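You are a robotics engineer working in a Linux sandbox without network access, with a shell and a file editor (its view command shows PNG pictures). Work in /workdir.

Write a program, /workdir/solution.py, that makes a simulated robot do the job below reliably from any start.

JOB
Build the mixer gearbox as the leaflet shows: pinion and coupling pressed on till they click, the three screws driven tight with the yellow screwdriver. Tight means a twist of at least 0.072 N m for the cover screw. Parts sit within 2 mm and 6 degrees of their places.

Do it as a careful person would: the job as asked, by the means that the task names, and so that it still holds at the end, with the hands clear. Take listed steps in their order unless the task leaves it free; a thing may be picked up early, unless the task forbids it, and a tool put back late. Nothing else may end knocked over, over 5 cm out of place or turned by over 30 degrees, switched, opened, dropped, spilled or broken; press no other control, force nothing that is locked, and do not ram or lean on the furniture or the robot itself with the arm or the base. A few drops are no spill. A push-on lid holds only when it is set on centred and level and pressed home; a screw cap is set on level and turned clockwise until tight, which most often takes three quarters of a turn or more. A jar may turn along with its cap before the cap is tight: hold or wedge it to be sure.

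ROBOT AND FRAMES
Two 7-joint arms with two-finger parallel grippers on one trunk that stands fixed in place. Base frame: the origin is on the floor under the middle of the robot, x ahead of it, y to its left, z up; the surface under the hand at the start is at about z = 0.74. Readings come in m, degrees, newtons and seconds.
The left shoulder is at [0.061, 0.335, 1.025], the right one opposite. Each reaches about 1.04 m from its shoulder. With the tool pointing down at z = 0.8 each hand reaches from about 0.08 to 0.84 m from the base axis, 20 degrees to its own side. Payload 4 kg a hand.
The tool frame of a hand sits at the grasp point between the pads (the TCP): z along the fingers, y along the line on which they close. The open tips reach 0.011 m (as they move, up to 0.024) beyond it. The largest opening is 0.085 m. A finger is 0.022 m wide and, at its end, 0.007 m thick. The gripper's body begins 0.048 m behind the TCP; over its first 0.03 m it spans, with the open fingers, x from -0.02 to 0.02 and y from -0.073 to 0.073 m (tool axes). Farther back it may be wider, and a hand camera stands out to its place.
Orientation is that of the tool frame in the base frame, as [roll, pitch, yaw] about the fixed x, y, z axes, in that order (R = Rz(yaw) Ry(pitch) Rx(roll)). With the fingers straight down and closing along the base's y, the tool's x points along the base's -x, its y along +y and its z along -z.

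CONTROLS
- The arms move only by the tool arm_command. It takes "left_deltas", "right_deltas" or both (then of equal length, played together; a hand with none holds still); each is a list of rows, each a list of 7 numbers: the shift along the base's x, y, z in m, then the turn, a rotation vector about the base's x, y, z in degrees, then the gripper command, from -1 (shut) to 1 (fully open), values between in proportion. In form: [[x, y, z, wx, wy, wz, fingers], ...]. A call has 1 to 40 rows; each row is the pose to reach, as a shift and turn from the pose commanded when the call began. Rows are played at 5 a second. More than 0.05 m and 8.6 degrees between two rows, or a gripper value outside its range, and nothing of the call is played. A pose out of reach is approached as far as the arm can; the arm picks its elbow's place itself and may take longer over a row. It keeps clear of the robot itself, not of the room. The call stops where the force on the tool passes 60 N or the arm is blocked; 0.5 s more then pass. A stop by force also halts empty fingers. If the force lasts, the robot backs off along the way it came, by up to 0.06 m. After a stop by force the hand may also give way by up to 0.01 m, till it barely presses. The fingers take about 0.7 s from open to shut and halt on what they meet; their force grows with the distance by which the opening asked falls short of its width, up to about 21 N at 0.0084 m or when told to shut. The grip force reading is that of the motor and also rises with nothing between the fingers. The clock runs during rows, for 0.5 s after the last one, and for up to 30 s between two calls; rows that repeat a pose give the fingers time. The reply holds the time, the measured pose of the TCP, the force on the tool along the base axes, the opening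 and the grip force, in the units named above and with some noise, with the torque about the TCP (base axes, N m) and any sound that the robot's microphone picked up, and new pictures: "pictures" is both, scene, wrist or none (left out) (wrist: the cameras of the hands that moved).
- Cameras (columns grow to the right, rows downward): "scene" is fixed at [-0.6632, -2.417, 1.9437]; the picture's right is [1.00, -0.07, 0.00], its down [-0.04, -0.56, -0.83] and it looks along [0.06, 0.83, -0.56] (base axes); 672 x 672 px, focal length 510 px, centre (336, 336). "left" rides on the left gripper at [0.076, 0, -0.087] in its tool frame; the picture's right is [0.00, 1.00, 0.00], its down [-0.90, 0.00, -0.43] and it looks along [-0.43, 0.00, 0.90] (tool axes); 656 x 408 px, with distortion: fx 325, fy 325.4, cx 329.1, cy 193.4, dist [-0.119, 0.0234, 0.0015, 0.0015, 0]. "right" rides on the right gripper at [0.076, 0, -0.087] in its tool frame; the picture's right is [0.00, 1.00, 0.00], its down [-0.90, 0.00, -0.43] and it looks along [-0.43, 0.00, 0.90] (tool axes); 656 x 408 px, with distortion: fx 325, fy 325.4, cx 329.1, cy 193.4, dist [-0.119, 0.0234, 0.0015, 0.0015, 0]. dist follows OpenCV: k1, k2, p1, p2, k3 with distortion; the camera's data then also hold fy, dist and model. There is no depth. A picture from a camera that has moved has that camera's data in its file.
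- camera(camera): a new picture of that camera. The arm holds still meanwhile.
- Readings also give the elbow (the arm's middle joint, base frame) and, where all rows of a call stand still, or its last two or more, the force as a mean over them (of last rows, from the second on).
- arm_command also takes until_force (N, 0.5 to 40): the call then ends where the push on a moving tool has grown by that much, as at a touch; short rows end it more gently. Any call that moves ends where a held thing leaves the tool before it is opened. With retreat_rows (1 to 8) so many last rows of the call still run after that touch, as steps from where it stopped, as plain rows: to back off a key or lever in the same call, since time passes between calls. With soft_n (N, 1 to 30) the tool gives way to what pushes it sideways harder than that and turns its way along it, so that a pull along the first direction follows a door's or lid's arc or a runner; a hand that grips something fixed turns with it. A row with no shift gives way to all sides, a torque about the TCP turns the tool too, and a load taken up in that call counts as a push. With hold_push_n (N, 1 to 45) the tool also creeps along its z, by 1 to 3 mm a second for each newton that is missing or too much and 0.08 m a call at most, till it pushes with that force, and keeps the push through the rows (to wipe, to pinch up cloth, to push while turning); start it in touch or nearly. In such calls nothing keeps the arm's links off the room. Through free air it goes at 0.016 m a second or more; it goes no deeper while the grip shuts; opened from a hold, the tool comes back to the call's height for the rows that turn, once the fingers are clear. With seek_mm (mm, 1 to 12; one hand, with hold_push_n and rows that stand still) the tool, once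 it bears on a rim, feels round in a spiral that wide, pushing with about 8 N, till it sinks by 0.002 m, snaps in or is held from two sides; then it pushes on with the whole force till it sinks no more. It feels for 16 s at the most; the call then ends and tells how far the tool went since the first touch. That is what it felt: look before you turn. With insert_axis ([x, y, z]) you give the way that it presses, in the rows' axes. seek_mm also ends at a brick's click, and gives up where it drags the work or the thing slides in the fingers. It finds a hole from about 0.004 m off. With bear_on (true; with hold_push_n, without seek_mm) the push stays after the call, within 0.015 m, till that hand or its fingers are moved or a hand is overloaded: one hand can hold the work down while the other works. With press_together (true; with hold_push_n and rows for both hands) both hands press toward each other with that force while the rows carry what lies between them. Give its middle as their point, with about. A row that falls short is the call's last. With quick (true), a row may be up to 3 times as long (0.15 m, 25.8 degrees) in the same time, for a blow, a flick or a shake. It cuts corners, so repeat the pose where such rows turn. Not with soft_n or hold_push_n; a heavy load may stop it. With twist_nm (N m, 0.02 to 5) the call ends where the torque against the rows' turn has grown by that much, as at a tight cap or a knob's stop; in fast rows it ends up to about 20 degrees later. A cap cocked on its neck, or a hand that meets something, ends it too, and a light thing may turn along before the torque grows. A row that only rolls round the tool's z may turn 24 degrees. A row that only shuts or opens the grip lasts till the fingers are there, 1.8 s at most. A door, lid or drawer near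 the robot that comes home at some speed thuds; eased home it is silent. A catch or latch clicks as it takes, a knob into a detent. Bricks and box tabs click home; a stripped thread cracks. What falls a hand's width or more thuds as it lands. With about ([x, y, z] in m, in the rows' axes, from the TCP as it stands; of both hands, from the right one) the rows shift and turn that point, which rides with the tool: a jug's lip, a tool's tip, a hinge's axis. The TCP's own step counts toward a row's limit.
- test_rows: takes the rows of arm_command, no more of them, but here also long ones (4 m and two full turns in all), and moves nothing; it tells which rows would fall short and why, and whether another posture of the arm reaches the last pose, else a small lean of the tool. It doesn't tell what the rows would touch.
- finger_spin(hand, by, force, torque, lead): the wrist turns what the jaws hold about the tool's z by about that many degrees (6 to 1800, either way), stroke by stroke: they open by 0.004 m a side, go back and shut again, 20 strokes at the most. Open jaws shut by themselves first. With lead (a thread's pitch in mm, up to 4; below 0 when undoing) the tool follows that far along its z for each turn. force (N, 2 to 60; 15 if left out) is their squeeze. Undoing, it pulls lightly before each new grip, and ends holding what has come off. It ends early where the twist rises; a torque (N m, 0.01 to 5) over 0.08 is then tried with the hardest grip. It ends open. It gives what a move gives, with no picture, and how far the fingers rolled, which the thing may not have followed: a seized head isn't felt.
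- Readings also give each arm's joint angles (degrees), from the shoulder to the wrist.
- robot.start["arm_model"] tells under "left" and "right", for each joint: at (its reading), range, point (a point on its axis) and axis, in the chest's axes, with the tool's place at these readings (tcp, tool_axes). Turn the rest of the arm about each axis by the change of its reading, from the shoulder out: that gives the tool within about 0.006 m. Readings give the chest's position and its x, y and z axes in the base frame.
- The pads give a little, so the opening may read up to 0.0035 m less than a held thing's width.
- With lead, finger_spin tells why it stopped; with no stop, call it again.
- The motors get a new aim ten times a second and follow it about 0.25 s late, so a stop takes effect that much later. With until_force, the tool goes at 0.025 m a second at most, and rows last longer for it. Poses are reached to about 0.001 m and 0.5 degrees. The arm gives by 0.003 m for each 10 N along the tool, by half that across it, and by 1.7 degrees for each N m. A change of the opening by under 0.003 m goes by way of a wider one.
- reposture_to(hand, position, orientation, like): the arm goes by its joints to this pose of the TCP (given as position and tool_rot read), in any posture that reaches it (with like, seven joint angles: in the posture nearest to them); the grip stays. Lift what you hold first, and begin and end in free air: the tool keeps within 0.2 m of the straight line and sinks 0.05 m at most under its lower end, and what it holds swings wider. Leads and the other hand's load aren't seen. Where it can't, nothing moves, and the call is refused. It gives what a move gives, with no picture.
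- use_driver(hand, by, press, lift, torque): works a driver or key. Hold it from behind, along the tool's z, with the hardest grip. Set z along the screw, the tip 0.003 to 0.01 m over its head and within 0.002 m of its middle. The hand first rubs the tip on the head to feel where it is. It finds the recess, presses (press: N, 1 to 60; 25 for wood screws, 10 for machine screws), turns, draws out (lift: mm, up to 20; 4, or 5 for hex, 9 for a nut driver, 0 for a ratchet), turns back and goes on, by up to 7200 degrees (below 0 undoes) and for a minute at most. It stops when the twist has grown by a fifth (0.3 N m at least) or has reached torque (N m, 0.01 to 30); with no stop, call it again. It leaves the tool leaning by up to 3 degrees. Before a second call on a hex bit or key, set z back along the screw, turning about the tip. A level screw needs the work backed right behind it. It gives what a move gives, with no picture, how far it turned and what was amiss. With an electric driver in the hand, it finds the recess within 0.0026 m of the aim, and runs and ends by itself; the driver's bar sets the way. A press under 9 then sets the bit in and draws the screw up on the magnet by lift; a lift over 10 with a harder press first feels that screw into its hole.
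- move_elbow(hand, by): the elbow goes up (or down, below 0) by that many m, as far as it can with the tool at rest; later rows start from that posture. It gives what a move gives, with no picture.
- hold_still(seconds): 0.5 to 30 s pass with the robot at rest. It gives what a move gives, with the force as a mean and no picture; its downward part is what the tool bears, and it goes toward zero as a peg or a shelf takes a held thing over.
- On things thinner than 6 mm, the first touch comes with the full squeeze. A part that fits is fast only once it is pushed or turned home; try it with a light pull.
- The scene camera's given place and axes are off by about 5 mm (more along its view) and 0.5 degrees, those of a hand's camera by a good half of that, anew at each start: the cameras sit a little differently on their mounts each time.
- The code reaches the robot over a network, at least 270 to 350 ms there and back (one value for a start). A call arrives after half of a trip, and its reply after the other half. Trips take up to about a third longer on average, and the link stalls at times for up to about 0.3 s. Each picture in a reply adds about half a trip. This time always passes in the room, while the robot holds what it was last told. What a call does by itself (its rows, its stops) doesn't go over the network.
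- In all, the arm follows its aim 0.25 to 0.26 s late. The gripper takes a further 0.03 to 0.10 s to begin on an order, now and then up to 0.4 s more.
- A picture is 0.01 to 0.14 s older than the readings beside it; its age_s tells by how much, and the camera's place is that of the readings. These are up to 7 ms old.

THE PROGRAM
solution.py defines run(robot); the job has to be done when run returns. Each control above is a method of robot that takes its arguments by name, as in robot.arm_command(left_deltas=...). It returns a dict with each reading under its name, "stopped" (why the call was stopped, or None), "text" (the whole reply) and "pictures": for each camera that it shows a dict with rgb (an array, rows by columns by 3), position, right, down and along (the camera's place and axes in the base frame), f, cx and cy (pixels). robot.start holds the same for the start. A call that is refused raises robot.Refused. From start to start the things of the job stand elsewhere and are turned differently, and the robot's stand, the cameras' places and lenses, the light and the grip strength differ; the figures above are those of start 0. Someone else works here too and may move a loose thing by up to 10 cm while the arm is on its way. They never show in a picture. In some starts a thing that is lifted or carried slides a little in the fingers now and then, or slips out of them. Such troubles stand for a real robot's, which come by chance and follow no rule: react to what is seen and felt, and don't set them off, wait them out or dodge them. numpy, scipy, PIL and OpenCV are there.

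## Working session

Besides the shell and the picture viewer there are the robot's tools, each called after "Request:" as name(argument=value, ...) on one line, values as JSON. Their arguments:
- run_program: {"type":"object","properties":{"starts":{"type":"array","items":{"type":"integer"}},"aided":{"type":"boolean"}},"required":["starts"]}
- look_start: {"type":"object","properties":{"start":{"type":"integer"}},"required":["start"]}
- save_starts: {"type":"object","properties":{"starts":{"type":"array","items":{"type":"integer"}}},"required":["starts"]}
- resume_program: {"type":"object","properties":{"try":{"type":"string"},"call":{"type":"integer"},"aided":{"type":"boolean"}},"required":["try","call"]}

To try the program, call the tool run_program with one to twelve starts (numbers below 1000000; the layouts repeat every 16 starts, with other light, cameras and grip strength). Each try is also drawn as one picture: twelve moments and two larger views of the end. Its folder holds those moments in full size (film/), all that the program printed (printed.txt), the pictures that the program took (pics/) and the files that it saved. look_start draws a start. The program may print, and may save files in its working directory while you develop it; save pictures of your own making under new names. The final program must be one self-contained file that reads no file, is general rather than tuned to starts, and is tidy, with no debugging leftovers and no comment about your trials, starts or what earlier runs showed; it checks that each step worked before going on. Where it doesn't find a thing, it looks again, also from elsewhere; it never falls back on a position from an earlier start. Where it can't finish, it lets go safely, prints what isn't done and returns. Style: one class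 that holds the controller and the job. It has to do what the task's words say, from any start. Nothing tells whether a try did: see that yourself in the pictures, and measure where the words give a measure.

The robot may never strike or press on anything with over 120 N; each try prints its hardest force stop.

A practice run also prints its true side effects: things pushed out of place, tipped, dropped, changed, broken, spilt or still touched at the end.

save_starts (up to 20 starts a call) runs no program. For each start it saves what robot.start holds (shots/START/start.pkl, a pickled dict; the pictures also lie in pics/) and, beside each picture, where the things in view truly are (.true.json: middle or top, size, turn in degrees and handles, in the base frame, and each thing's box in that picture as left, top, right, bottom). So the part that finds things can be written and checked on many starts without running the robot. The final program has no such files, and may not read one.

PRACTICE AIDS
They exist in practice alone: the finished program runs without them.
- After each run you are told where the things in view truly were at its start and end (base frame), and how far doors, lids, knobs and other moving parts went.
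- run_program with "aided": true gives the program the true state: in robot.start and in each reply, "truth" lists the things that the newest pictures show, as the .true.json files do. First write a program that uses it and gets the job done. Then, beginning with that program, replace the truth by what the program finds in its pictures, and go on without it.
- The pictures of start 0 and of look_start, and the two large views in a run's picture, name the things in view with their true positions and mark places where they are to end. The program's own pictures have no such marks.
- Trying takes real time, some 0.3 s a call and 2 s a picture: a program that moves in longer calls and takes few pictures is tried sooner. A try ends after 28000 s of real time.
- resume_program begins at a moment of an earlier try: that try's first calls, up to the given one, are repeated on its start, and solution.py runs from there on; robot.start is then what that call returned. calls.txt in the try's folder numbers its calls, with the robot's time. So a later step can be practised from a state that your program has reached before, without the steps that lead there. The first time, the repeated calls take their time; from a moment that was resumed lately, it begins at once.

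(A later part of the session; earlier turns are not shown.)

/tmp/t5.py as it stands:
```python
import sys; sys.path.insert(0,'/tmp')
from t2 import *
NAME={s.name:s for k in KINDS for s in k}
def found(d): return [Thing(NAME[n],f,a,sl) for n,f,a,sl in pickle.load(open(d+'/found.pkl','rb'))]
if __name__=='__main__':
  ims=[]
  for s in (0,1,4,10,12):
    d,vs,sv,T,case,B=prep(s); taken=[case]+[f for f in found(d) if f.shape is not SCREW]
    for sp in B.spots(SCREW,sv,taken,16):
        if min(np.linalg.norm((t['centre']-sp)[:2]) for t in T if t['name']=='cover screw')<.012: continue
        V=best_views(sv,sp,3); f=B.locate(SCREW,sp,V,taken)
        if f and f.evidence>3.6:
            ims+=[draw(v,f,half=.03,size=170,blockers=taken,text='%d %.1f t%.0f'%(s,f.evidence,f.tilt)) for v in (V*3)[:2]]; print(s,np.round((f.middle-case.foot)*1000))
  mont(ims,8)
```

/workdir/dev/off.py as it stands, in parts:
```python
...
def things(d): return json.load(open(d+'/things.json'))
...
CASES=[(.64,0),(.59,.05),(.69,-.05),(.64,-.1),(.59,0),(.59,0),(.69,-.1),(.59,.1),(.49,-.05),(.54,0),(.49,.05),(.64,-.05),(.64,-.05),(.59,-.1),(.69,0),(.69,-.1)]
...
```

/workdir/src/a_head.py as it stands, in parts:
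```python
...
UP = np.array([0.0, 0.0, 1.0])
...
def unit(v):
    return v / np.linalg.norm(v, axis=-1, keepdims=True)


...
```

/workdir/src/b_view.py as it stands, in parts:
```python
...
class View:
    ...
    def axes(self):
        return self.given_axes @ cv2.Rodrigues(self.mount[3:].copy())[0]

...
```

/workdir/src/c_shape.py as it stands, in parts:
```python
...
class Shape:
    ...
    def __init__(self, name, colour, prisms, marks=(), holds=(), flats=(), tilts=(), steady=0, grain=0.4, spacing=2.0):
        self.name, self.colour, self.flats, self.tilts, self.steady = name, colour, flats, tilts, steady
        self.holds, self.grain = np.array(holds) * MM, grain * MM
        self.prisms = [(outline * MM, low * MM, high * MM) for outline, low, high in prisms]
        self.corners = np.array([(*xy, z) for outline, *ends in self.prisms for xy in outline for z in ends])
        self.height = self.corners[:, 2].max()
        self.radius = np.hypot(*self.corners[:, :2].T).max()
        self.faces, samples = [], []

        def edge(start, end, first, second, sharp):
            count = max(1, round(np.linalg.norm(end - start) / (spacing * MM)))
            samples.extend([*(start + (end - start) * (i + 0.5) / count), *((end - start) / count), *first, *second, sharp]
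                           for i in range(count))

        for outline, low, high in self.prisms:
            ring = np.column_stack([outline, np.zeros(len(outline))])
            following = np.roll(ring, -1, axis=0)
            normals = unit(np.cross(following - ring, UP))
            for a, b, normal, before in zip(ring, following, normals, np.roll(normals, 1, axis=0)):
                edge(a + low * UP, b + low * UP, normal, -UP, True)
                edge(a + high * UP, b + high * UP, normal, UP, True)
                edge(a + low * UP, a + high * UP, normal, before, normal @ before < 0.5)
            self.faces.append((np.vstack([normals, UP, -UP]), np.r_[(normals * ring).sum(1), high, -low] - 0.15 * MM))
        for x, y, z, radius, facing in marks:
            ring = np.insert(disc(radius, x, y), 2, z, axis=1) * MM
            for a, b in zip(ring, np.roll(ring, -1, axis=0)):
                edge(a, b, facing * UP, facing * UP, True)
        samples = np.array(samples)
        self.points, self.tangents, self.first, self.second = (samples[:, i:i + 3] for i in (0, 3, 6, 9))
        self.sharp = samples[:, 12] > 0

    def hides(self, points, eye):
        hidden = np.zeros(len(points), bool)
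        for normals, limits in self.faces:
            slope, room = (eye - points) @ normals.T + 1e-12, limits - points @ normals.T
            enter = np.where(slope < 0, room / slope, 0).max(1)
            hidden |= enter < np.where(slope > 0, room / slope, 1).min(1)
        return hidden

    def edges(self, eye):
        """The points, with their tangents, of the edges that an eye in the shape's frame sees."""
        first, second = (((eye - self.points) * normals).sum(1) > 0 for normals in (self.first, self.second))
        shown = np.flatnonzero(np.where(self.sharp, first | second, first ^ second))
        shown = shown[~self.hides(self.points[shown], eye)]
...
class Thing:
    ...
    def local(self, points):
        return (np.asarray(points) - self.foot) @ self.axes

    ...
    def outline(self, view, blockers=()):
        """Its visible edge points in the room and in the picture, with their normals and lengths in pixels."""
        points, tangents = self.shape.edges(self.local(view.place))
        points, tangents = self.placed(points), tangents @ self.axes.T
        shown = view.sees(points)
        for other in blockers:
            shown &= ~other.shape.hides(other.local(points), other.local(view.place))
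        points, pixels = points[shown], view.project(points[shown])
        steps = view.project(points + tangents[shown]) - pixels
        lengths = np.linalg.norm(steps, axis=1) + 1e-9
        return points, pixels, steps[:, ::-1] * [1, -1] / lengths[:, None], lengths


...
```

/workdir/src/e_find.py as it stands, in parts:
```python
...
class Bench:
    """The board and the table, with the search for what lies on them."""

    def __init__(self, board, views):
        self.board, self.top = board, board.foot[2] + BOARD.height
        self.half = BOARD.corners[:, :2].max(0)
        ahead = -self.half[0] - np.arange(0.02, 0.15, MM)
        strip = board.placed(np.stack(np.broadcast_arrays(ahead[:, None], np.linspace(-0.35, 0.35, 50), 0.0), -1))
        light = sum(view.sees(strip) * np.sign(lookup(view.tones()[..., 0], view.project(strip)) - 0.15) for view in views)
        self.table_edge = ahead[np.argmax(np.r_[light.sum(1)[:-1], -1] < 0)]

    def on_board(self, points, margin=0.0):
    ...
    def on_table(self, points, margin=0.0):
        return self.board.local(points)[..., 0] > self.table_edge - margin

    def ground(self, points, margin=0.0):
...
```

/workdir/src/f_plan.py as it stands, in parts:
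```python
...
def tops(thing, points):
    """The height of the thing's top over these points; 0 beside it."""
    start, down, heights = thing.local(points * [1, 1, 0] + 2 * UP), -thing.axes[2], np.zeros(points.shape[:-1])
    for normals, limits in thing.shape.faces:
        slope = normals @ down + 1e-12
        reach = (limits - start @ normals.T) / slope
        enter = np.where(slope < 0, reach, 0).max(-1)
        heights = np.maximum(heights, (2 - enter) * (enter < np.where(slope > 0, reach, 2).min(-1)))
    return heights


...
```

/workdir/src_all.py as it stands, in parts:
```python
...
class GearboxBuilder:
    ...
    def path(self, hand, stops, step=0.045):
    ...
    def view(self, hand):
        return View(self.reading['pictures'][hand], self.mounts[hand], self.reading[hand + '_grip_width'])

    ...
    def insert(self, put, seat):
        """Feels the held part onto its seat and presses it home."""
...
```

```bash
cd /workdir && cat mk.sh; cat src/a_head.py src/b_view.py
```

```text
#!/bin/sh
# mk.sh [dev [extra]] : builds solution.py
cd /workdir; cat src/[a-z]_*.py > solution.py
[ "$1" = dev ] && cat dev/tail.py $2 >> solution.py
python -m py_compile solution.py && wc -l solution.py
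"""Builds the mixer gearbox: finds the parts with the hand cameras, mounts them in the leaflet's order and
drives the cover screws with the yellow screwdriver.

Lengths are in m unless a name or comment says mm; angles are in degrees.
A hand pose is [x, y, z, heading, lean]: the jaws close along a level line, the heading turns the hand about
the vertical (0: camera on the robot's side) and the lean swings the fingers towards the camera's side.
"""
from dataclasses import dataclass, replace
from functools import lru_cache
from itertools import product

import cv2
import numpy as np
from scipy.ndimage import maximum_filter
from scipy.optimize import least_squares, linear_sum_assignment
from scipy.spatial.transform import Rotation

MM = 0.001
UP = np.array([0.0, 0.0, 1.0])
HANDS = ('left', 'right')
SIDE = {'left': 1, 'right': -1}

# The robot.
UPPER_ARM, FOREARM, WRIST_TO_TCP = 0.4208, 0.3143, 0.3095
CAMERA_PLACE = np.array([0.076, 0.0, -0.087])
CAMERA_ALONG = np.array([-0.43, 0.0, 0.903])
FULLY_OPEN = 0.085
USUAL = (0, False)  # a posture: the elbow's outward swing, and whether the wrist is flipped
SWING = 0.06  # extra height for a change of posture, during which the hand may sink
PARKED = {hand: np.array([0.4, 0.55 * SIDE[hand], 1.0]) for hand in HANDS}


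class Trouble(Exception):
    """A step did not work."""


# ---------------------------------------------------------------- geometry and kinematics

def unit(v):
    return v / np.linalg.norm(v, axis=-1, keepdims=True)


def turn(axis, angle):
    return Rotation.from_rotvec(unit(np.asarray(axis, float)) * angle, degrees=True).as_matrix()


def dot(a, b):
    return (a * b).sum(-1)


def ramp(value, zero, one):
    return np.clip((value - zero) / (one - zero), 0, 1)


def level(angle):
    """The level unit vector of this bearing."""
    angle = np.radians(angle)
    return np.stack([np.cos(angle), np.sin(angle), 0 * angle], -1)


def bearing(v):
    return np.degrees(np.arctan2(v[..., 1], v[..., 0]))


def wrap(angle):
    return (angle + 180) % 360 - 180


def tool_axes(heading, lean):
    out, swing = level(heading), level(lean)
    c, s = swing[..., :1], swing[..., 1:2]
    return np.stack([s * UP - c * out, level(heading + 90), -c * UP - s * out], -1)


def shoulder(hand):
    return np.array([0.06, 0.335 * SIDE[hand], 1.025])


def hand_pose(hand, position, heading, lean, flipped=False):
    """A pose whose heading is counted so that the wrist never has to pass the end of its range."""
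    end = bearing(position - shoulder(hand)) - 180 * flipped
    heading = end + (heading - end) % 360
    return np.stack(np.broadcast_arrays(*np.moveaxis(position, -1, 0), heading, lean), -1)


def raised(pose, by):
    return pose + np.multiply.outer(by, [0, 0, 1, 0, 0])


def elbow_frame(hand, wrist):
    line = unit(wrist - shoulder(hand))
    up = unit(UP - line * line[..., 2:])
    return line, up, SIDE[hand] * np.cross(up, line)


def joint_angles(hand, pose, swivel, flipped):
    """Joint angles and elbow for poses, with the elbow swung outward by swivel and the wrist flipped or not."""
    def angle(a, b, about):
        return np.degrees(np.arctan2(dot(np.cross(a, b), about), dot(a, b)))

    axes, side = tool_axes(pose[..., 3], pose[..., 4]), SIDE[hand]
    wrist = pose[..., :3] - WRIST_TO_TCP * axes[..., 2]
    span = np.linalg.norm(wrist - shoulder(hand), axis=-1, keepdims=True)
    along = np.minimum((UPPER_ARM ** 2 - FOREARM ** 2 + span ** 2) / (2 * span), UPPER_ARM - 1e-6)
    line, up, out = elbow_frame(hand, wrist)
    c, s, _ = level(swivel)
    elbow = shoulder(hand) + along * line + np.sqrt(UPPER_ARM ** 2 - along ** 2) * (c * up + s * out)
    upper, fore = unit(elbow - shoulder(hand)), unit(wrist - elbow)
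    axis4, axis6 = unit(np.cross(upper, fore)), unit(np.cross(fore, axes[..., 2])) * (-1 if flipped else 1)
    return np.stack([-side * bearing(upper), np.degrees(np.arccos(upper[..., 2])),
                     side * angle(np.cross(UP, upper), axis4, upper), angle(upper, fore, axis4),
                     side * angle(axis4, axis6, fore), angle(fore, axes[..., 2], axis6),
                     side * angle(axis6, -axes[..., 1], axes[..., 2])], -1), elbow


def ease(hand, pose, posture=USUAL):
    """By about how many degrees the joints stay within their working ranges; below 0 the pose is out of reach."""
    q, elbow = joint_angles(hand, pose, *posture)
    wrist = pose[..., :3] - WRIST_TO_TCP * tool_axes(pose[..., 3], pose[..., 4])[..., 2]
    return np.min([2 * (q[..., 1] - 11), q[..., 3] - 20, 2 * (138 - q[..., 3]), 150 - abs(q[..., 4]),
                   2 * (110 - abs(q[..., 5])), abs(q[..., 5]) - 10, 150 - abs(q[..., 6]), 300 * (elbow[..., 2] - 0.97),
                   500 * (wrist[..., 2] - 0.84), 300 * (np.hypot(wrist[..., 0], wrist[..., 1]) - 0.25)], axis=0)


def viewpoint(hand, target, distance, heading, lean):
    """The reachable pose nearest to the one from which the camera looks at the target from this distance."""
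    leans, shifts = (values.ravel() for values in np.meshgrid(lean + np.arange(-30, 11, 5), np.arange(-0.3, 0.2, 0.01)))
    positions = target - tool_axes(heading + 0 * leans, leans) @ (distance * CAMERA_ALONG + CAMERA_PLACE)
    positions[:, 2] = np.maximum(positions[:, 2], 0.92)
    poses = hand_pose(hand, positions + np.outer(shifts, level(bearing(target - shoulder(hand)))), heading, leans)
    return poses[np.argmin(300 * abs(shifts) + abs(leans - lean) + 1000 * (ease(hand, poses) < 3))]


def finger_tip(opening):
    """How far the fingertips reach beyond the TCP."""
    link = 0.05715
    sine = np.sin(np.radians(-5.9)) + opening / (2 * link)
    return 0.011 + link * (np.sqrt(1 - sine ** 2) - np.cos(np.radians(39.9)))


def finger_boxes(opening):
    """The corners of boxes, in tool axes, that hold the two fingers with their links."""
    inner, tip = opening / 2 / MM, finger_tip(opening) / MM
    knuckle = -62 - 0.3 * opening / MM
    sections = [(11, [(inner, tip), (inner + 7.5, tip), (inner + 7.5, tip - 38), (inner, tip - 38)]),
                (11, [(inner + 7, tip - 5), (inner + 13.5, tip - 8), (inner + 13.5, tip - 38), (inner + 7, tip - 38)]),
                (14, [(inner + 2, tip - 38), (inner + 27, tip - 38), (inner + 33, tip - 46), (inner + 2, tip - 52)]),
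                (8, [(inner + 20, tip - 42), (inner + 33, tip - 44), (64 + inner / 5, knuckle), (50, knuckle - 12)]),
                (20, [(inner + 2, tip - 43), (inner + 15, tip - 43), (24, -72), (5, -72)])]
    return [np.array([(x, side * y, z) for x in (-half, half) for y, z in corners]) * MM
            for half, corners in sections for side in (-1, 1)]


# ---------------------------------------------------------------- pictures

BOARD_COLOUR = np.log([95.0, 130.0, 109.0])


def lookup(image, pixels):
    """The image's values at these pixel positions, interpolated; zero outside of it."""
    flat = pixels.reshape(-1, 2).astype(np.float32)
    padded = np.resize(flat, (-(-len(flat) // 512) * 512, 2)).reshape(-1, 512, 2)
    values = cv2.remap(image, padded, None, cv2.INTER_LINEAR)
    return values.reshape(-1, *image.shape[2:])[:len(flat)].reshape(pixels.shape[:-1] + image.shape[2:])


def level_grid(centre, yaw, half_sizes, step):
    a, b = (np.arange(-round(half / step), round(half / step) + 1) * step for half in half_sizes)
    return centre + a[:, None, None] * level(yaw) + b[None, :, None] * level(yaw + 90)


class View:
    """A picture with its camera. mount is the camera's shift and turn on its mount, shared by its views."""

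    def __init__(self, picture, mount, opening=None):
        self.mount = mount
        self.given_place = np.array(picture['position'], float)
        self.given_axes = Rotation.from_matrix(
            np.column_stack([picture['right'], picture['down'], picture['along']])).as_matrix()
        self.focal = np.array([picture['f'], picture.get('fy', picture['f'])])
        self.centre = np.array([picture['cx'], picture['cy']])
        self.distortion = np.array(picture.get('dist', [0.0] * 5), float)
        self.rgb = np.ascontiguousarray(picture['rgb'])
        self.clear = np.ones(self.rgb.shape[:2], np.float32)
        self.tensors = {}
        if opening is not None:
            self.mask_fingers(opening)
        logs = np.log(self.rgb[::4, ::4][self.clear[::4, ::4] > 0] + 4.0)
        board = logs[(logs[:, 1] - (logs[:, 0] + logs[:, 2]) / 2 > 0.22) & (logs[:, 1] > 3.9)]
        self.balance = BOARD_COLOUR - np.median(board, axis=0) if len(board) > 300 else np.zeros(3)

    @property
    def place(self):
        return self.given_place + self.given_axes @ self.mount[:3]

    @property
    def axes(self):
        return self.given_axes @ cv2.Rodrigues(self.mount[3:].copy())[0]

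    def distort(self, local):
        depth = np.maximum(local[..., 2], 1e-3)
        x, y = local[..., 0] / depth, local[..., 1] / depth
        k1, k2, p1, p2, k3 = self.distortion
        r2 = np.minimum(x * x + y * y, 4.0)
        gain = 1 + r2 * (k1 + r2 * (k2 + r2 * k3))
        return np.stack([x * gain + 2 * p1 * x * y + p2 * (r2 + 2 * x * x),
                         y * gain + 2 * p2 * x * y + p1 * (r2 + 2 * y * y)], -1) * self.focal + self.centre

    def project(self, points):
        return self.distort((points - self.place) @ self.axes)

    def ray(self, pixel):
        matrix = np.array([[self.focal[0], 0, self.centre[0]], [0, self.focal[1], self.centre[1]], [0, 0, 1]])
        x, y = cv2.undistortPoints(np.array([[pixel]], float), matrix, self.distortion).ravel()
        return unit(self.axes @ [x, y, 1])

    def scale(self, point):
        """Pixels per m at this point."""
        return self.focal[0] / np.linalg.norm(point - self.place)

    def sees(self, points):
        return lookup(self.clear, self.project(np.asarray(points))) > 0.99

    def mask_fingers(self, opening):
        down = np.cross(CAMERA_ALONG, [0, -1, 0])
        camera = np.column_stack([[0, 1, 0], -down, CAMERA_ALONG])
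        for box in finger_boxes(opening):
            pixels = self.distort((box - CAMERA_PLACE - camera @ self.mount[:3]) @ camera)
            cv2.fillConvexPoly(self.clear, cv2.convexHull(pixels.astype(np.int32)), 0)
        self.clear[-25:] = 0
        self.clear = cv2.erode(self.clear, np.ones((9, 9)), borderValue=0)

    def tones(self):
        """Lightness, greenness and warmth per pixel; the board has 0, 0.25 and -0.14, grey things 0 and 0."""
        red, green, blue = cv2.split((np.log(self.rgb + np.float32(4)) + self.balance).astype(np.float32))
        return cv2.merge([(red + green + blue) / 3 - float(BOARD_COLOUR.mean()), green - (red + blue) / 2, red - blue])

    def colour(self, name):
        """How much each pixel looks like this material, from 0 to 1."""
        light, green, warm = cv2.split(cv2.GaussianBlur(self.tones(), (0, 0), 0.8))
        ramps = {'blue': [(warm, -0.3, -0.5)],
                 'brass': [(warm, 0.25, 0.5), (green, 0.0, 0.12)],
                 'red': [(green, -0.05, -0.11), (warm, 0.1, 0.2)],
                 'white': [(warm + green, 0.04, 0.075), (warm, 0.24, 0.18), (green, 0.13, 0.07), (light, -0.1, 0.15)],
                 'black': [(green, 0.11, 0.06), (abs(warm), 0.2, 0.13), (light, 0.05, -0.1)],
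                 'slate': [(green, 0.11, 0.06), (abs(warm + 0.08), 0.07, 0.03), (light, 0.3, 0.15)],
                 'pale': [(abs(green - 0.1), 0.06, 0.03), (abs(warm), 0.15, 0.1), (light, -0.15, 0.05)],
                 'steel': [(warm + green, 0.1, -0.02), (abs(warm), 0.3, 0.2)]}[name]
        return np.prod([ramp(*terms) for terms in ramps], axis=0).astype(np.float32)

    def tensor(self, blur):
        """The products xx, xy and yy of the colour gradient, scaled so that a step of 1 gives 1."""
        blur = 0.7 * 1.4 ** max(0, round(np.log(blur / 0.7) / np.log(1.4)))
        if blur not in self.tensors:
            smooth = cv2.GaussianBlur(self.tones() * np.float32([1, 1.5, 0.7]), (0, 0), blur)
            gx, gy = (cv2.Scharr(smooth, -1, *d, scale=2.5 * np.hypot(blur, 1.0) / 32) for d in ((1, 0), (0, 1)))
            self.tensors[blur] = cv2.merge([(gx * gx).sum(2), (gx * gy).sum(2), (gy * gy).sum(2)])
        return self.tensors[blur]


def find_board(views, height, size):
    """Centre and bearing of the green board's short side."""
    step = 0.004
    grid = level_grid(np.array([0.6, 0.0, height]), 0, (0.5, 0.75), step)
    green = np.zeros(grid.shape[:2], np.uint8)
    for view in views:
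        green |= view.sees(grid) & (lookup(view.tones()[..., 1], view.project(grid)) > 0.13)
    green = cv2.morphologyEx(green, cv2.MORPH_OPEN, np.ones((3, 3))).astype(np.float32)
    best = (0, None, None)
    for yaw in sorted(range(-30, 31, 2), key=abs):
        offsets = level_grid(np.zeros(3), 0, (0.42, 0.42), step)
        inside = (np.abs(offsets @ level(yaw)) < size[0] / 2) & (np.abs(offsets @ level(yaw + 90)) < size[1] / 2)
        cover = cv2.filter2D(green, -1, inside.astype(np.float32) / inside.sum(), borderType=cv2.BORDER_CONSTANT)
        if cover.max() > best[0] + 0.002:
            best = (cover.max(), grid[cover > cover.max() - 0.001].mean(0), yaw)
    return best[1:] if best[0] > 0.4 else None


def find_holes(view, holes, radius, search):
    """Pixels of dark round holes that lie within search of the given points, all by about the same shift."""
    step = 0.4 * MM
    span = round(1.75 * radius / step)
    distance = np.hypot(*np.mgrid[-span:span + 1, -span:span + 1]) * step
    disc, ring = (distance < radius).astype(np.float32), ((distance > radius) & (distance < 1.75 * radius)).astype(np.float32)
    lightness = np.exp(view.tones()[..., 0] - 0.3)
    grids = [level_grid(hole, 0, (search + 3 * radius,) * 2, step) for hole in holes]
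    contrasts = []
    for grid in grids:
        patch = lookup(lightness, view.project(grid))
        mean = cv2.filter2D(patch, -1, ring / ring.sum())
        spread = np.sqrt(np.maximum(cv2.filter2D(patch * patch, -1, ring / ring.sum()) - mean * mean, 0))
        clear = cv2.erode(view.sees(grid).astype(np.uint8), np.ones((2 * span + 1,) * 2), borderValue=0)
        contrast = mean - cv2.filter2D(patch, -1, disc / disc.sum())
        contrasts.append((contrast * clear, np.clip(contrast - spread, 0, 0.3) * clear))
    total = sum(cv2.dilate(even, np.ones((9, 9))) for _, even in contrasts)
    i, j = np.unravel_index(cv2.blur(total, (5, 5)).argmax(), total.shape)
    found = {}
    for index, (grid, (contrast, even)) in enumerate(zip(grids, contrasts)):
        window = np.s_[max(i - 8, 0):i + 9, max(j - 8, 0):j + 9]
        if even[window].max() > 0.1:
            weight = np.maximum(contrast[window] - 0.75 * contrast[window].max(), 0)
            found[index] = view.project((grid[window] * weight[..., None]).sum((0, 1)) / weight.sum())
    return found
```

```bash
cd /workdir; cat dev/exp3.py; cat /tmp/t4.py /tmp/t7.py; ls runs
```

```text
from exp2 import *
from vis import *
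E13=pickle.load(open('/workdir/runs/004_start13/E.pkl','rb'))
def pick_driver(b,h,alpha=40,depth=0.05):
    psi=-270 if h=='right' else 90
    R=ori(psi,90-alpha-4)
    butt=np.array([0.46,-0.365+0.102,0.7715]); ax=np.array([0,-np.cos(np.radians(4)),-np.sin(np.radians(4))])
    G=butt+ax*depth; P=G-R[:,2]*0.003+[0,0,0.003]
    b.joints=True
    b.move(h,[0.5,-0.3,0.95],ori(-140),hold=0); b.move(h,P+[0,0,0.1],R,g=gcmd(0.055)); b.move(h,P+[0,0,0.03],R,pictures='wrist'); b.keep(h,'pre')
    b.c[h]=b.pose(h); b.move(h,P,R,step=0.005,until_force=6)
    b.rel(h,[0,0,0],g=-1,hold=2,tag='close')
    p1,R1=b.pose(h); ot=R1.T@(butt+0.204*ax-p1); ot[1]=0; print('tip guess',ot)
    b.rel(h,[0,0,0.25],n=8,hold=1,pictures='wrist'); b.keep(h,'lift')
    return ot,(p1,R1)
def view(b,h):
    return View(b.last['pictures'][h],h,E13[h])
def blob(v,X,win=22):
    u=np.round(v.proj(X)).astype(int); k=v.f[0]/((X-v.p)@v.R[:,2])*0.001
    g=np.log(v.rgb.astype(np.float32).mean(2)+12)
    w=int(round(2.2*k))*2+1; box=cv2.blur(g,(w,w)); d=int(round(6*k))
    sur=np.minimum.reduce([np.roll(box,d,1),np.roll(box,-d,1),np.roll(box,d+2,0),np.roll(box,-d-2,0)])
    S=sur-box; x0,y0=max(u[0]-win,0),max(u[1]-win,0); S=S[y0:u[1]+win,x0:u[0]+win]
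    i,j=np.unravel_index(S.argmax(),S.shape); i+=y0; j+=x0
    lo,hi=np.exp(box[i,j]),np.exp(sur[i,j]); G=np.exp(g[max(i-2*d,0):i+2*d+1,j-d:j+d+1]); wt=np.clip(((lo+hi)/2-G)/(0.5*(hi-lo))+0.5,0,1)
    n,lab=cv2.connectedComponents((wt>0.3).astype(np.uint8),connectivity=4); wt=wt*(cv2.dilate((lab==lab[i-max(i-2*d,0),d]).astype(np.uint8),np.ones((3,3),np.uint8)))
    Y,Xx=np.indices(G.shape); return np.array([(wt*Xx).sum()/wt.sum()+j-d,(wt*Y).sum()/wt.sum()+max(i-2*d,0)]),wt.sum()
def tri(rs):
    rs=[(c,d/np.linalg.norm(d)) for c,d in rs]
    A=sum(np.eye(3)-np.outer(d,d) for c,d in rs); bb=sum((np.eye(3)-np.outer(d,d))@c for c,d in rs); X=np.linalg.solve(A,bb)
    return X,[round(float(np.linalg.norm(np.cross(X-c,d)))*1000,2) for c,d in rs]
def prep(b):
    b.move('left',[0.4,0.4,1.05],ori(45))
    h='right'; b.h=h
    a=np.radians(-84); u=np.array([np.cos(a),np.sin(a),0]); c=np.array([0.619,-0.345,0.764])
    g=c-0.005*u
    off=pick(b,h,g,0.04,0.771,-84,zb=0.764)
    R=ori(-90); P=C+[0,0.005,0.863]-R@off
    b.move(h,[P[0],P[1],0.92],R); b.c[h]=b.pose(h); b.move(h,P,R,step=0.01)
    b.rel(h,[0,0,0],hold=14,hold_push_n=6,tag='push'); tr(b,'cover')
    free(b,h,0.04,'cover')
    for p,xy in [([0.686,-0.035],[0,0.075]),([0.696,-0.178],[0.034,-0.0695]),([0.502,-0.393],[-0.034,-0.0695])]:
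        off=pick(b,h,p,0.009,0.7665,-180)
        put(b,h,'screw',off,xy,0.852,-180,6); free(b,h,0.009,'screw')
def screwtruth(b,xy):
    for t in b.last.get('truth',[]):
        if 'cover screw' in t['name'] and np.hypot(*(np.array(t['centre'][:2])-C[:2]-xy))<0.01: return (t['yaw'],t['foot_top_z'],t['tilt'])

def handover2(b):
    R=ori(-270); s=0.085; t=np.radians(3.8); a0=np.array([0,-np.cos(t),-np.sin(t)])
    butt=np.array([0.46,-0.365+0.102,0.7727]); P=butt+a0*s; P[2]=0.7815
    h='right'
    b.move(h,[0.5,-0.3,0.95],ori(-140),hold=0); b.move(h,P+[0,0,0.1],R,g=gcmd(0.05)); b.move(h,P+[0,0,0.02],R); b.c[h]=b.pose(h); b.move(h,P,R,step=0.005)
    b.rel(h,[0,0,0],g=-1,hold=2,tag='close')
    p1,R1=b.pose(h); ob=R1.T@(butt-p1); ob[1]=0; oa=R1.T@a0
    b.rel(h,[0,0,0.2],n=8,hold=1)
    Rr=ori(-270,-43); b.move(h,[0.40,-0.08,1.0],Rr)
    p1,R1=b.pose(h); B_=p1+R1@ob; Rl=ori(90,43.2); ax=Rl[:,2]; print(R1@oa,ax)
    b.joints=True
    b.move('left',B_-0.06*ax+[0,0.05,0.05],Rl,g=gcmd(0.06)); b.move('left',B_-0.04*ax,Rl,pictures='wrist'); b.keep('left','butt'); b.c['left']=b.pose('left')
    b.move('left',B_+0.035*ax,Rl,step=0.008); b.move('left',B_+0.06*ax,Rl,step=0.002,until_force=2.5,tag='in')
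    b.rel('left',[0,0,0],g=-1,hold=2,tag='close')
    p2,R2=b.pose('left'); ot=R2.T@(B_+0.204*(R1@oa)-p2); print('tip',ot)
    b.rel(h,[0,0,0],g=gcmd(0.06),hold=2,tag='open')
    b.rel(h,-Rr[:,2]*0.08,n=4); b.move(h,[0.45,-0.35,1.05],ori(-270))
    return ot
def measure(b,ot,T=np.array([0.47,-0.1,0.80])):
    rs=[]; h='left'; ax=ot/np.linalg.norm(ot)
    b.move(h,[0.45,0.0,1.08],ori(135))
    for i,psi in enumerate((180,270)):
        R=ori(psi); b.move(h,T-R@ot,R,pictures='wrist'); b.keep(h,'own'); p,R1=b.pose(h)
        if i==0: b.look('right',T,0.25,ori(-270,-35),'tip',up=0)
        else: b.snap('right','tip')
        v=view(b,'right'); u,a=blob(v,p+R1@(ot-0.0075*ax)); print(u,a); rs.append((R1.T@(v.p-p),R1.T@v.ray(u)))
    X,e=tri(rs); ot2=X+0.0075*ax; print('TIP',ot,ot2,e)
    b.move('right',[0.45,-0.45,1.05],ori(-200))
    b.move(h,[0.47,-0.05,1.08],ori(180))
    return ot2
from kin import *
def rpy(R): return [float(x) for x in Rot.from_matrix(R).as_euler('xyz',degrees=True)]
def repost(b,h,p,R,sw,flip):
    q,E=ik(h,np.array(p),R,sw,flip); print('like',np.round(q))
    b.last=b.r.reposture_to(hand=h,position=[float(x) for x in p],orientation=rpy(R),like=[float(x) for x in q]); b.c[h]=b.pose(h); b.show(h,'repost')
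def pick_driver2(b,h,al,depth=0.044):
    R=ori(90,86.2-al); t=np.radians(3.8)
    butt=np.array([0.46,-0.365+0.102,0.7727]); ax=np.array([0,-np.cos(t),-np.sin(t)])
    G=butt+ax*depth; P=G-R[:,2]*0.002; P[2]=0.7785
    b.joints=True
    b.move(h,[0.5,-0.3,1.05],ori(-140),hold=0,g=gcmd(0.055))
    repost(b,h,P+[0.02,0,0.25],R,20,True)
    b.move(h,P+[0,0,0.03],R,pictures='wrist'); b.keep(h,'pre')
    b.c[h]=b.pose(h); b.move(h,P,R,step=0.005,until_force=6)
    b.rel(h,[0,0,0],g=-1,hold=2,tag='close',pictures='wrist'); b.keep(h,'closed')
    p1,R1=b.pose(h); ot=R1.T@(butt+0.204*ax-p1); ot[1]=0; print('tip guess',ot)
    v=view(b,h); a=R1.T@ax; u,ar=blob(v,p1+R1@(ot-0.0075*a)); X=v.onz(u,0.7597); ot=R1.T@(X-p1)+0.0075*a; print('tip seen',ot,u,ar)
    b.rel(h,[0,0,0.25],n=8,hold=1,pictures='wrist'); b.keep(h,'lift')
    return ot,a,(p1,R1)
import sys; sys.path.insert(0,'/tmp')
from t2 import *
import off; off.DBG=DBG=[]
ALL=[PINION,WHITE_GEAR,BLUE_GEAR,BLACK_GEAR,LONG_BUSH,SHORT_BUSH,BEARING,COVER,SCREW,SCREW,SCREW,COUPLING,DRIVER]
for s in map(int,sys.argv[1:]):
    d,vs,sv,T,case,B=prep(s); t0=time.time(); DBG.clear()
    F=B.find(ALL,sv,[case])
    def err(f):
        c=[t for t in T if SH.get(t['name'],DRIVER if 'driver' in t['name'] else None) is f.shape]
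        t=min(c,key=lambda t:np.linalg.norm(t['centre']-f.middle)); e=(f.middle-t['centre'])*1000
        return ('t%.0f/%d'%(f.tilt,t['tilt']) if f.tilt>1 and f.shape is not DRIVER or 1<t['tilt']<200 and f.shape is not DRIVER else '')+('*' if np.abs(e).max()<2.1 else '*%s'%np.round(e).astype(int) if np.abs(e).max()<12 else 'F')
    print(s,' '.join('%s %.0f/%.0f%s'%(f.shape.name[:3],f.match*100,f.evidence,err(f)) for f in F if f.shape is not SCREW),round(time.time()-t0))
    D=DBG[-1]; print('    ',' '.join('%.0f/%.1f(%.1f)%s'%(f.match*100,f.evidence,g.evidence if g else 0,err(f)[-1]) for f,g in sorted(((f,g) for f,g in zip(D[SCREW],D[STUD]) if f),key=lambda p:-p[0].evidence)[:6]),flush=True)
    pickle.dump([(f.shape.name,f.foot,f.axes,f.slack) for f in F],open(d+'/found.pkl','wb'))
import sys; sys.path.insert(0,'/tmp')
from t5 import *
for s in map(int,sys.argv[1:]):
    d,vs,sv,T,case,B=prep(s); F=found(d); cl=B.clutter(sv,[case]+F); mounted=[]; t0=time.time()
    F=[f for f in F if f.shape is not SCREW]+[Thing(SCREW,np.array(t['centre'])-[0,0,.0087],np.eye(3)) for t in T if t['name']=='cover screw' and t['tilt']<5]+[f for f in F if f.shape is SCREW and f.tilt>60 and s==4 and f.middle[2]<.75]
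    poses={h:hand_pose(h,PARKED[h],180,10) for h in HANDS}; out=[]
    def fmt(r): return '%s%d/%d%s'%(r.hand[0],r.pose[3]-bearing(r.pose[:3]-shoulder(r.hand)),r.pose[4],'' if r.posture==USUAL else r.posture)
    for seat in GEAR_TRAIN+SCREW_SEATS+[COUPLING_SEAT]:
        c=[f for f in F if f.shape is seat.shape]
        if not c: out.append('MISSING'); continue
        th=c[0]; F.remove(th)
        goal=Thing(seat.shape,case.placed(np.array([*seat.xy,seat.height])*MM),case.axes); R=Relief(B,[case]+F+mounted,cl); P=Planner(R,B.top+.13,poses); t1=time.time()
        direct=th.tilt<1 or seat.shape in(COVER,SCREW)
        p=P.plan(th,[goal]) if direct else None; tag=''
        if not p:
            p=P.plan(th,[Thing(seat.shape,q,case.axes) for q in R.free_spots(seat.shape.radius,5)],True); tag='STAGE t%.0f '%th.tilt
        out.append('%s %s'%(seat.shape.name[:3],tag)+('%s>%s w%.0f c%.1f'%(fmt(p.take),fmt(p.put),p.grip.width*1000,p.grip.cost+p.take.cost+p.put.cost) if p else 'NONE')+(' %.0fs'%(time.time()-t1) if time.time()-t1>3 else ''))
        mounted.append(goal)
    print(s,' | '.join(out),round(time.time()-t0),flush=True)
002_start1
003_start8
004_start13
005_start13
006_start13
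007_start13
008_start13
009_start13
010_start13
011_start13
012_start13
013_start13
014_start13
015_start13
016_start13
017_start13
018_start13
019_start2
019_start4
019_start5
020_start0
020_start1
020_start10
020_start12
020_start2
020_start3
020_start4
020_start5
020_start6
020_start7
020_start8
020_start9
021_start0
021_start13
```

View /workdir/start0/pics/000_scene.png

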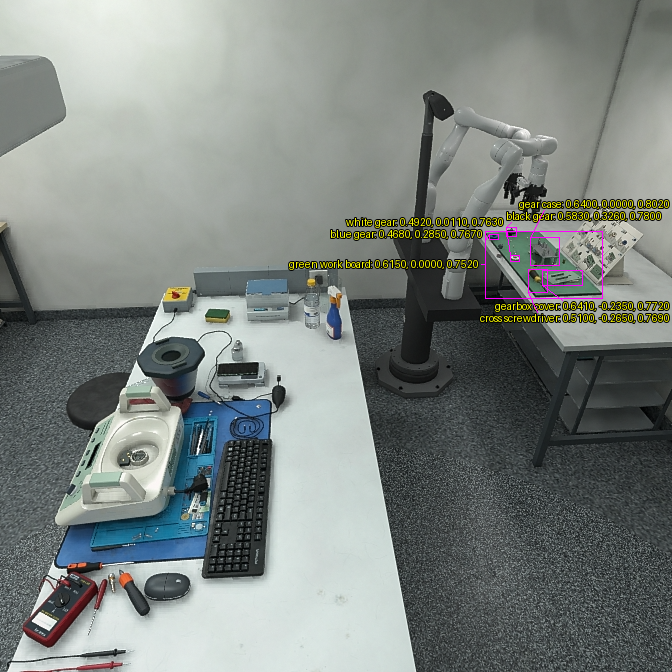

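```bash
cd /workdir && python - <<'EOF'
import re
def sub(f,a,b):
    s=open(f).read(); assert s.count(a)==1,(f,a,s.count(a)); open(f,'w').write(s.replace(a,b))
f='src/c_shape.py'
sub(f,'''        self.sharp = samples[:, 12] > 0

    def hides(self, points, eye):
        hidden = np.zeros(len(points), bool)
        for normals, limits in self.faces:
            slope, room = (eye - points) @ normals.T + 1e-12, limits - points @ normals.T
            enter = np.where(slope < 0, room / slope, 0).max(1)
            hidden |= enter < np.where(slope > 0, room / slope, 1).min(1)
        return hidden
''','''        self.sharp = samples[:, 12] > 0
        self.normals, self.limits = (np.concatenate(part) for part in zip(*faces))
        self.starts = np.cumsum([0] + [len(limits) for _, limits in faces[:-1]])

    def entries(self, points, ways):
        """At which share of these ways from the points each prism is entered; infinite where it is missed."""
        slope = ways @ self.normals.T + 1e-12
        share = (self.limits - points @ self.normals.T) / slope
        enter = np.maximum.reduceat(np.where(slope < 0, share, 0), self.starts, axis=-1)
        return np.where(enter < np.minimum.reduceat(np.where(slope > 0, share, 1), self.starts, axis=-1), enter, np.inf)

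    def hides(self, points, eye):
        return np.isfinite(self.entries(points, eye - points)).any(-1)
''')
sub(f,"        self.faces, samples = [], []\n","        self.extent = np.hypot(self.radius, self.height / 2)\n        faces, samples = [], []\n")
sub(f,"self.faces.append(","faces.append(")
sub(f,'''        for other in blockers:
            shown &= ~other.shape.hides(other.local(points), other.local(view.place))
''','''        sight = unit(view.place - self.middle)
        for other in blockers:
            offset = other.middle - self.middle
            if np.linalg.norm(offset - sight * max(offset @ sight, 0)) < self.shape.extent + other.shape.extent:
                shown &= ~other.shape.hides(other.local(points), other.local(view.place))
''')
f='src/f_plan.py'
sub(f,'''    start, down, heights = thing.local(points * [1, 1, 0] + 2 * UP), -thing.axes[2], np.zeros(points.shape[:-1])
    for normals, limits in thing.shape.faces:
        slope = normals @ down + 1e-12
        reach = (limits - start @ normals.T) / slope
        enter = np.where(slope < 0, reach, 0).max(-1)
        heights = np.maximum(heights, (2 - enter) * (enter < np.where(slope > 0, reach, 2).min(-1)))
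    return heights
''','''    shares = thing.shape.entries(thing.local(points * [1, 1, 0] + UP), -thing.axes[2])
    return np.maximum(1 - shares.min(-1), 0)
''')
f='src/b_view.py'
sub(f,'''    def tones(self):
''','''    @cached_property
    def tones(self):
''')
sub('src/a_head.py','import lru_cache','import cached_property, lru_cache')
for f in ('src/b_view.py','src/e_find.py'):
    s=open(f).read().replace('.tones()','.tones'); open(f,'w').write(s)
f='src/e_find.py'
sub(f,'''        return self.board.local(points)[..., 0] > self.table_edge - margin
''','''        """Which points are over the table, between its front edge and the leaflet."""
        ahead = self.board.local(points)[..., 0]
        return (ahead > self.table_edge - margin) & (ahead < self.half[0] + self.TO_LEAFLET + margin)
''')
sub(f,'''    """The board and the table, with the search for what lies on them."""
''','''    """The board and the table, with the search for what lies on them."""
    TO_LEAFLET = 0.02
''')
EOF
grep -n "on_table" src/*.py; cat /tmp/t2.py; python - <<'EOF'
import sys; sys.path.insert(0,'/workdir/dev')
from off import *
import json
for s in (0,4,6,7,9,11,12):
    try: T=things(f'/workdir/runs/020_start{s}')
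    except Exception as e: print(s,e); continue
    c=np.array(CASES[s])
    print(s,[(t['name'][:8],np.round((np.array(t['centre'][:2])-c)*1000).astype(int).tolist()) for t in T if 'screw' in t['name'] or 'leaf' in t['name']])
EOF
```

```text
src/e_find.py:49:    def on_table(self, points, margin=0.0):
src/e_find.py:55:        return self.top - BOARD.height * ~self.on_board(points, margin) - 0.03 * ~self.on_table(points, margin)
src/e_find.py:71:            backed = self.on_table(grid + rays * (self.board.foot[2] - grid[..., 2:]) / rays[..., 2:], -2 * MM)
src/e_find.py:84:        peaks = (response == maximum_filter(response, round(3 * size / step))) & (response > 0.04) & self.on_table(grid)
src/e_find.py:93:        return self.gap(thing, 3 * MM) < 4 * MM and self.gap(thing, -3 * MM) > -4 * MM and self.on_table(thing.middle, 5 * MM)
import sys; sys.path.insert(0,'/workdir/dev')
from off import *
import time
def prep(s):
    d,x,m,vs=loadcal(s); sv=[v for v in vs if 'survey' in v.name]; T=things(d)
    case=Thing(CASE,x[:3]-.0925*UP,turn(UP,x[3]-90))
    board=refine(Thing(BOARD,case.foot-[.025,0,.014],np.eye(3)),sv,[case],4*MM); B=Bench(board,sv)
    return d,vs,sv,T,case,B
if __name__=='__main__':
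  for s in map(int,sys.argv[1:]):
    d,vs,sv,T,case,B=prep(s); t0=time.time()
    def rep(sh,sp,r):
        c=[t for t in T if SH.get(t['name'],DRIVER if 'driver' in t['name'] else None) is not None and SH.get(t['name'],DRIVER).colour==sh.colour]
        out=[]
        for p,q in zip(sp,r):
            e=min(np.linalg.norm((t['centre']-p)[:2]) for t in c)*1000
            out.append('%.0f*%.0f'%(-q*100,e) if e<14 else '%.0f(%d,%d)'%(-q*100,*((p-case.foot)[:2]*1000)))
        return sh.name[:5]+' '+' '.join(out)
    taken=[case]; L=[]
    sp,r=B.spots(COVER,sv,taken,2); L.append(rep(COVER,sp,r)); f=B.locate_cover(sp[0],best_views(sv,sp[0],3),[case]); L.append('m%.2f'%f.match); taken.append(f)
    sp,r=B.spots(Shape('','brass',turned((14,30))),sv,taken,1); f=B.locate_driver(sp[0],best_views(sv,sp[0],2),[case]); L.append('drv%.2f'%f.match); taken.append(f)
    for sh,n,k in((BLUE_GEAR,2,1),(WHITE_GEAR,2,1),(BLACK_GEAR,2,1),(BEARING,2,1),(LONG_BUSH,5,3),(COUPLING,3,1),(SCREW,8,0)):
        sp,r=B.spots(sh,sv,taken,n); L.append(rep(sh,sp,r))
        for p in sp[:k]:
            f=strongest(B.locate(q,p,best_views(sv,p,3),[case]) for q in ((PINION,LONG_BUSH,SHORT_BUSH) if k==3 else (sh,)))
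            if f: taken.append(f)
    print(s,'|'.join(L[:7])+'\n   '+'|'.join(L[7:]),round(time.time()-t0),flush=True)
0 [('cover sc', [125, -139]), ('cover sc', [-125, 65]), ('cover sc', [120, -204]), ('cross sc', [-130, -265]), ('leaflet', [263, -73])]
4 [('cover sc', [-86, -146]), ('cover sc', [-200, -82]), ('cover sc', [124, -152]), ('cross sc', [-130, -265]), ('leaflet', [292, -42])]
6 [('cover sc', [-194, -45]), ('cover sc', [-151, -2]), ('cover sc', [11, -116]), ('cross sc', [-130, -265]), ('leaflet', [295, 25])]
7 [('cover sc', [-50, -113]), ('cover sc', [-214, -66]), ('cover sc', [-92, -260]), ('cross sc', [-130, -265]), ('leaflet', [312, 53])]
9 [('cover sc', [-129, -54]), ('cover sc', [-153, -81]), ('cover sc', [-193, -179]), ('cross sc', [-130, -265]), ('leaflet', [300, 88])]
11 [Errno 2] No such file or directory: '/workdir/runs/020_start11/things.json'
12 [('cover sc', [79, -47]), ('cover sc', [114, 46]), ('cover sc', [-204, -6]), ('cross sc', [-130, -265]), ('leaflet', [266, -71])]
```

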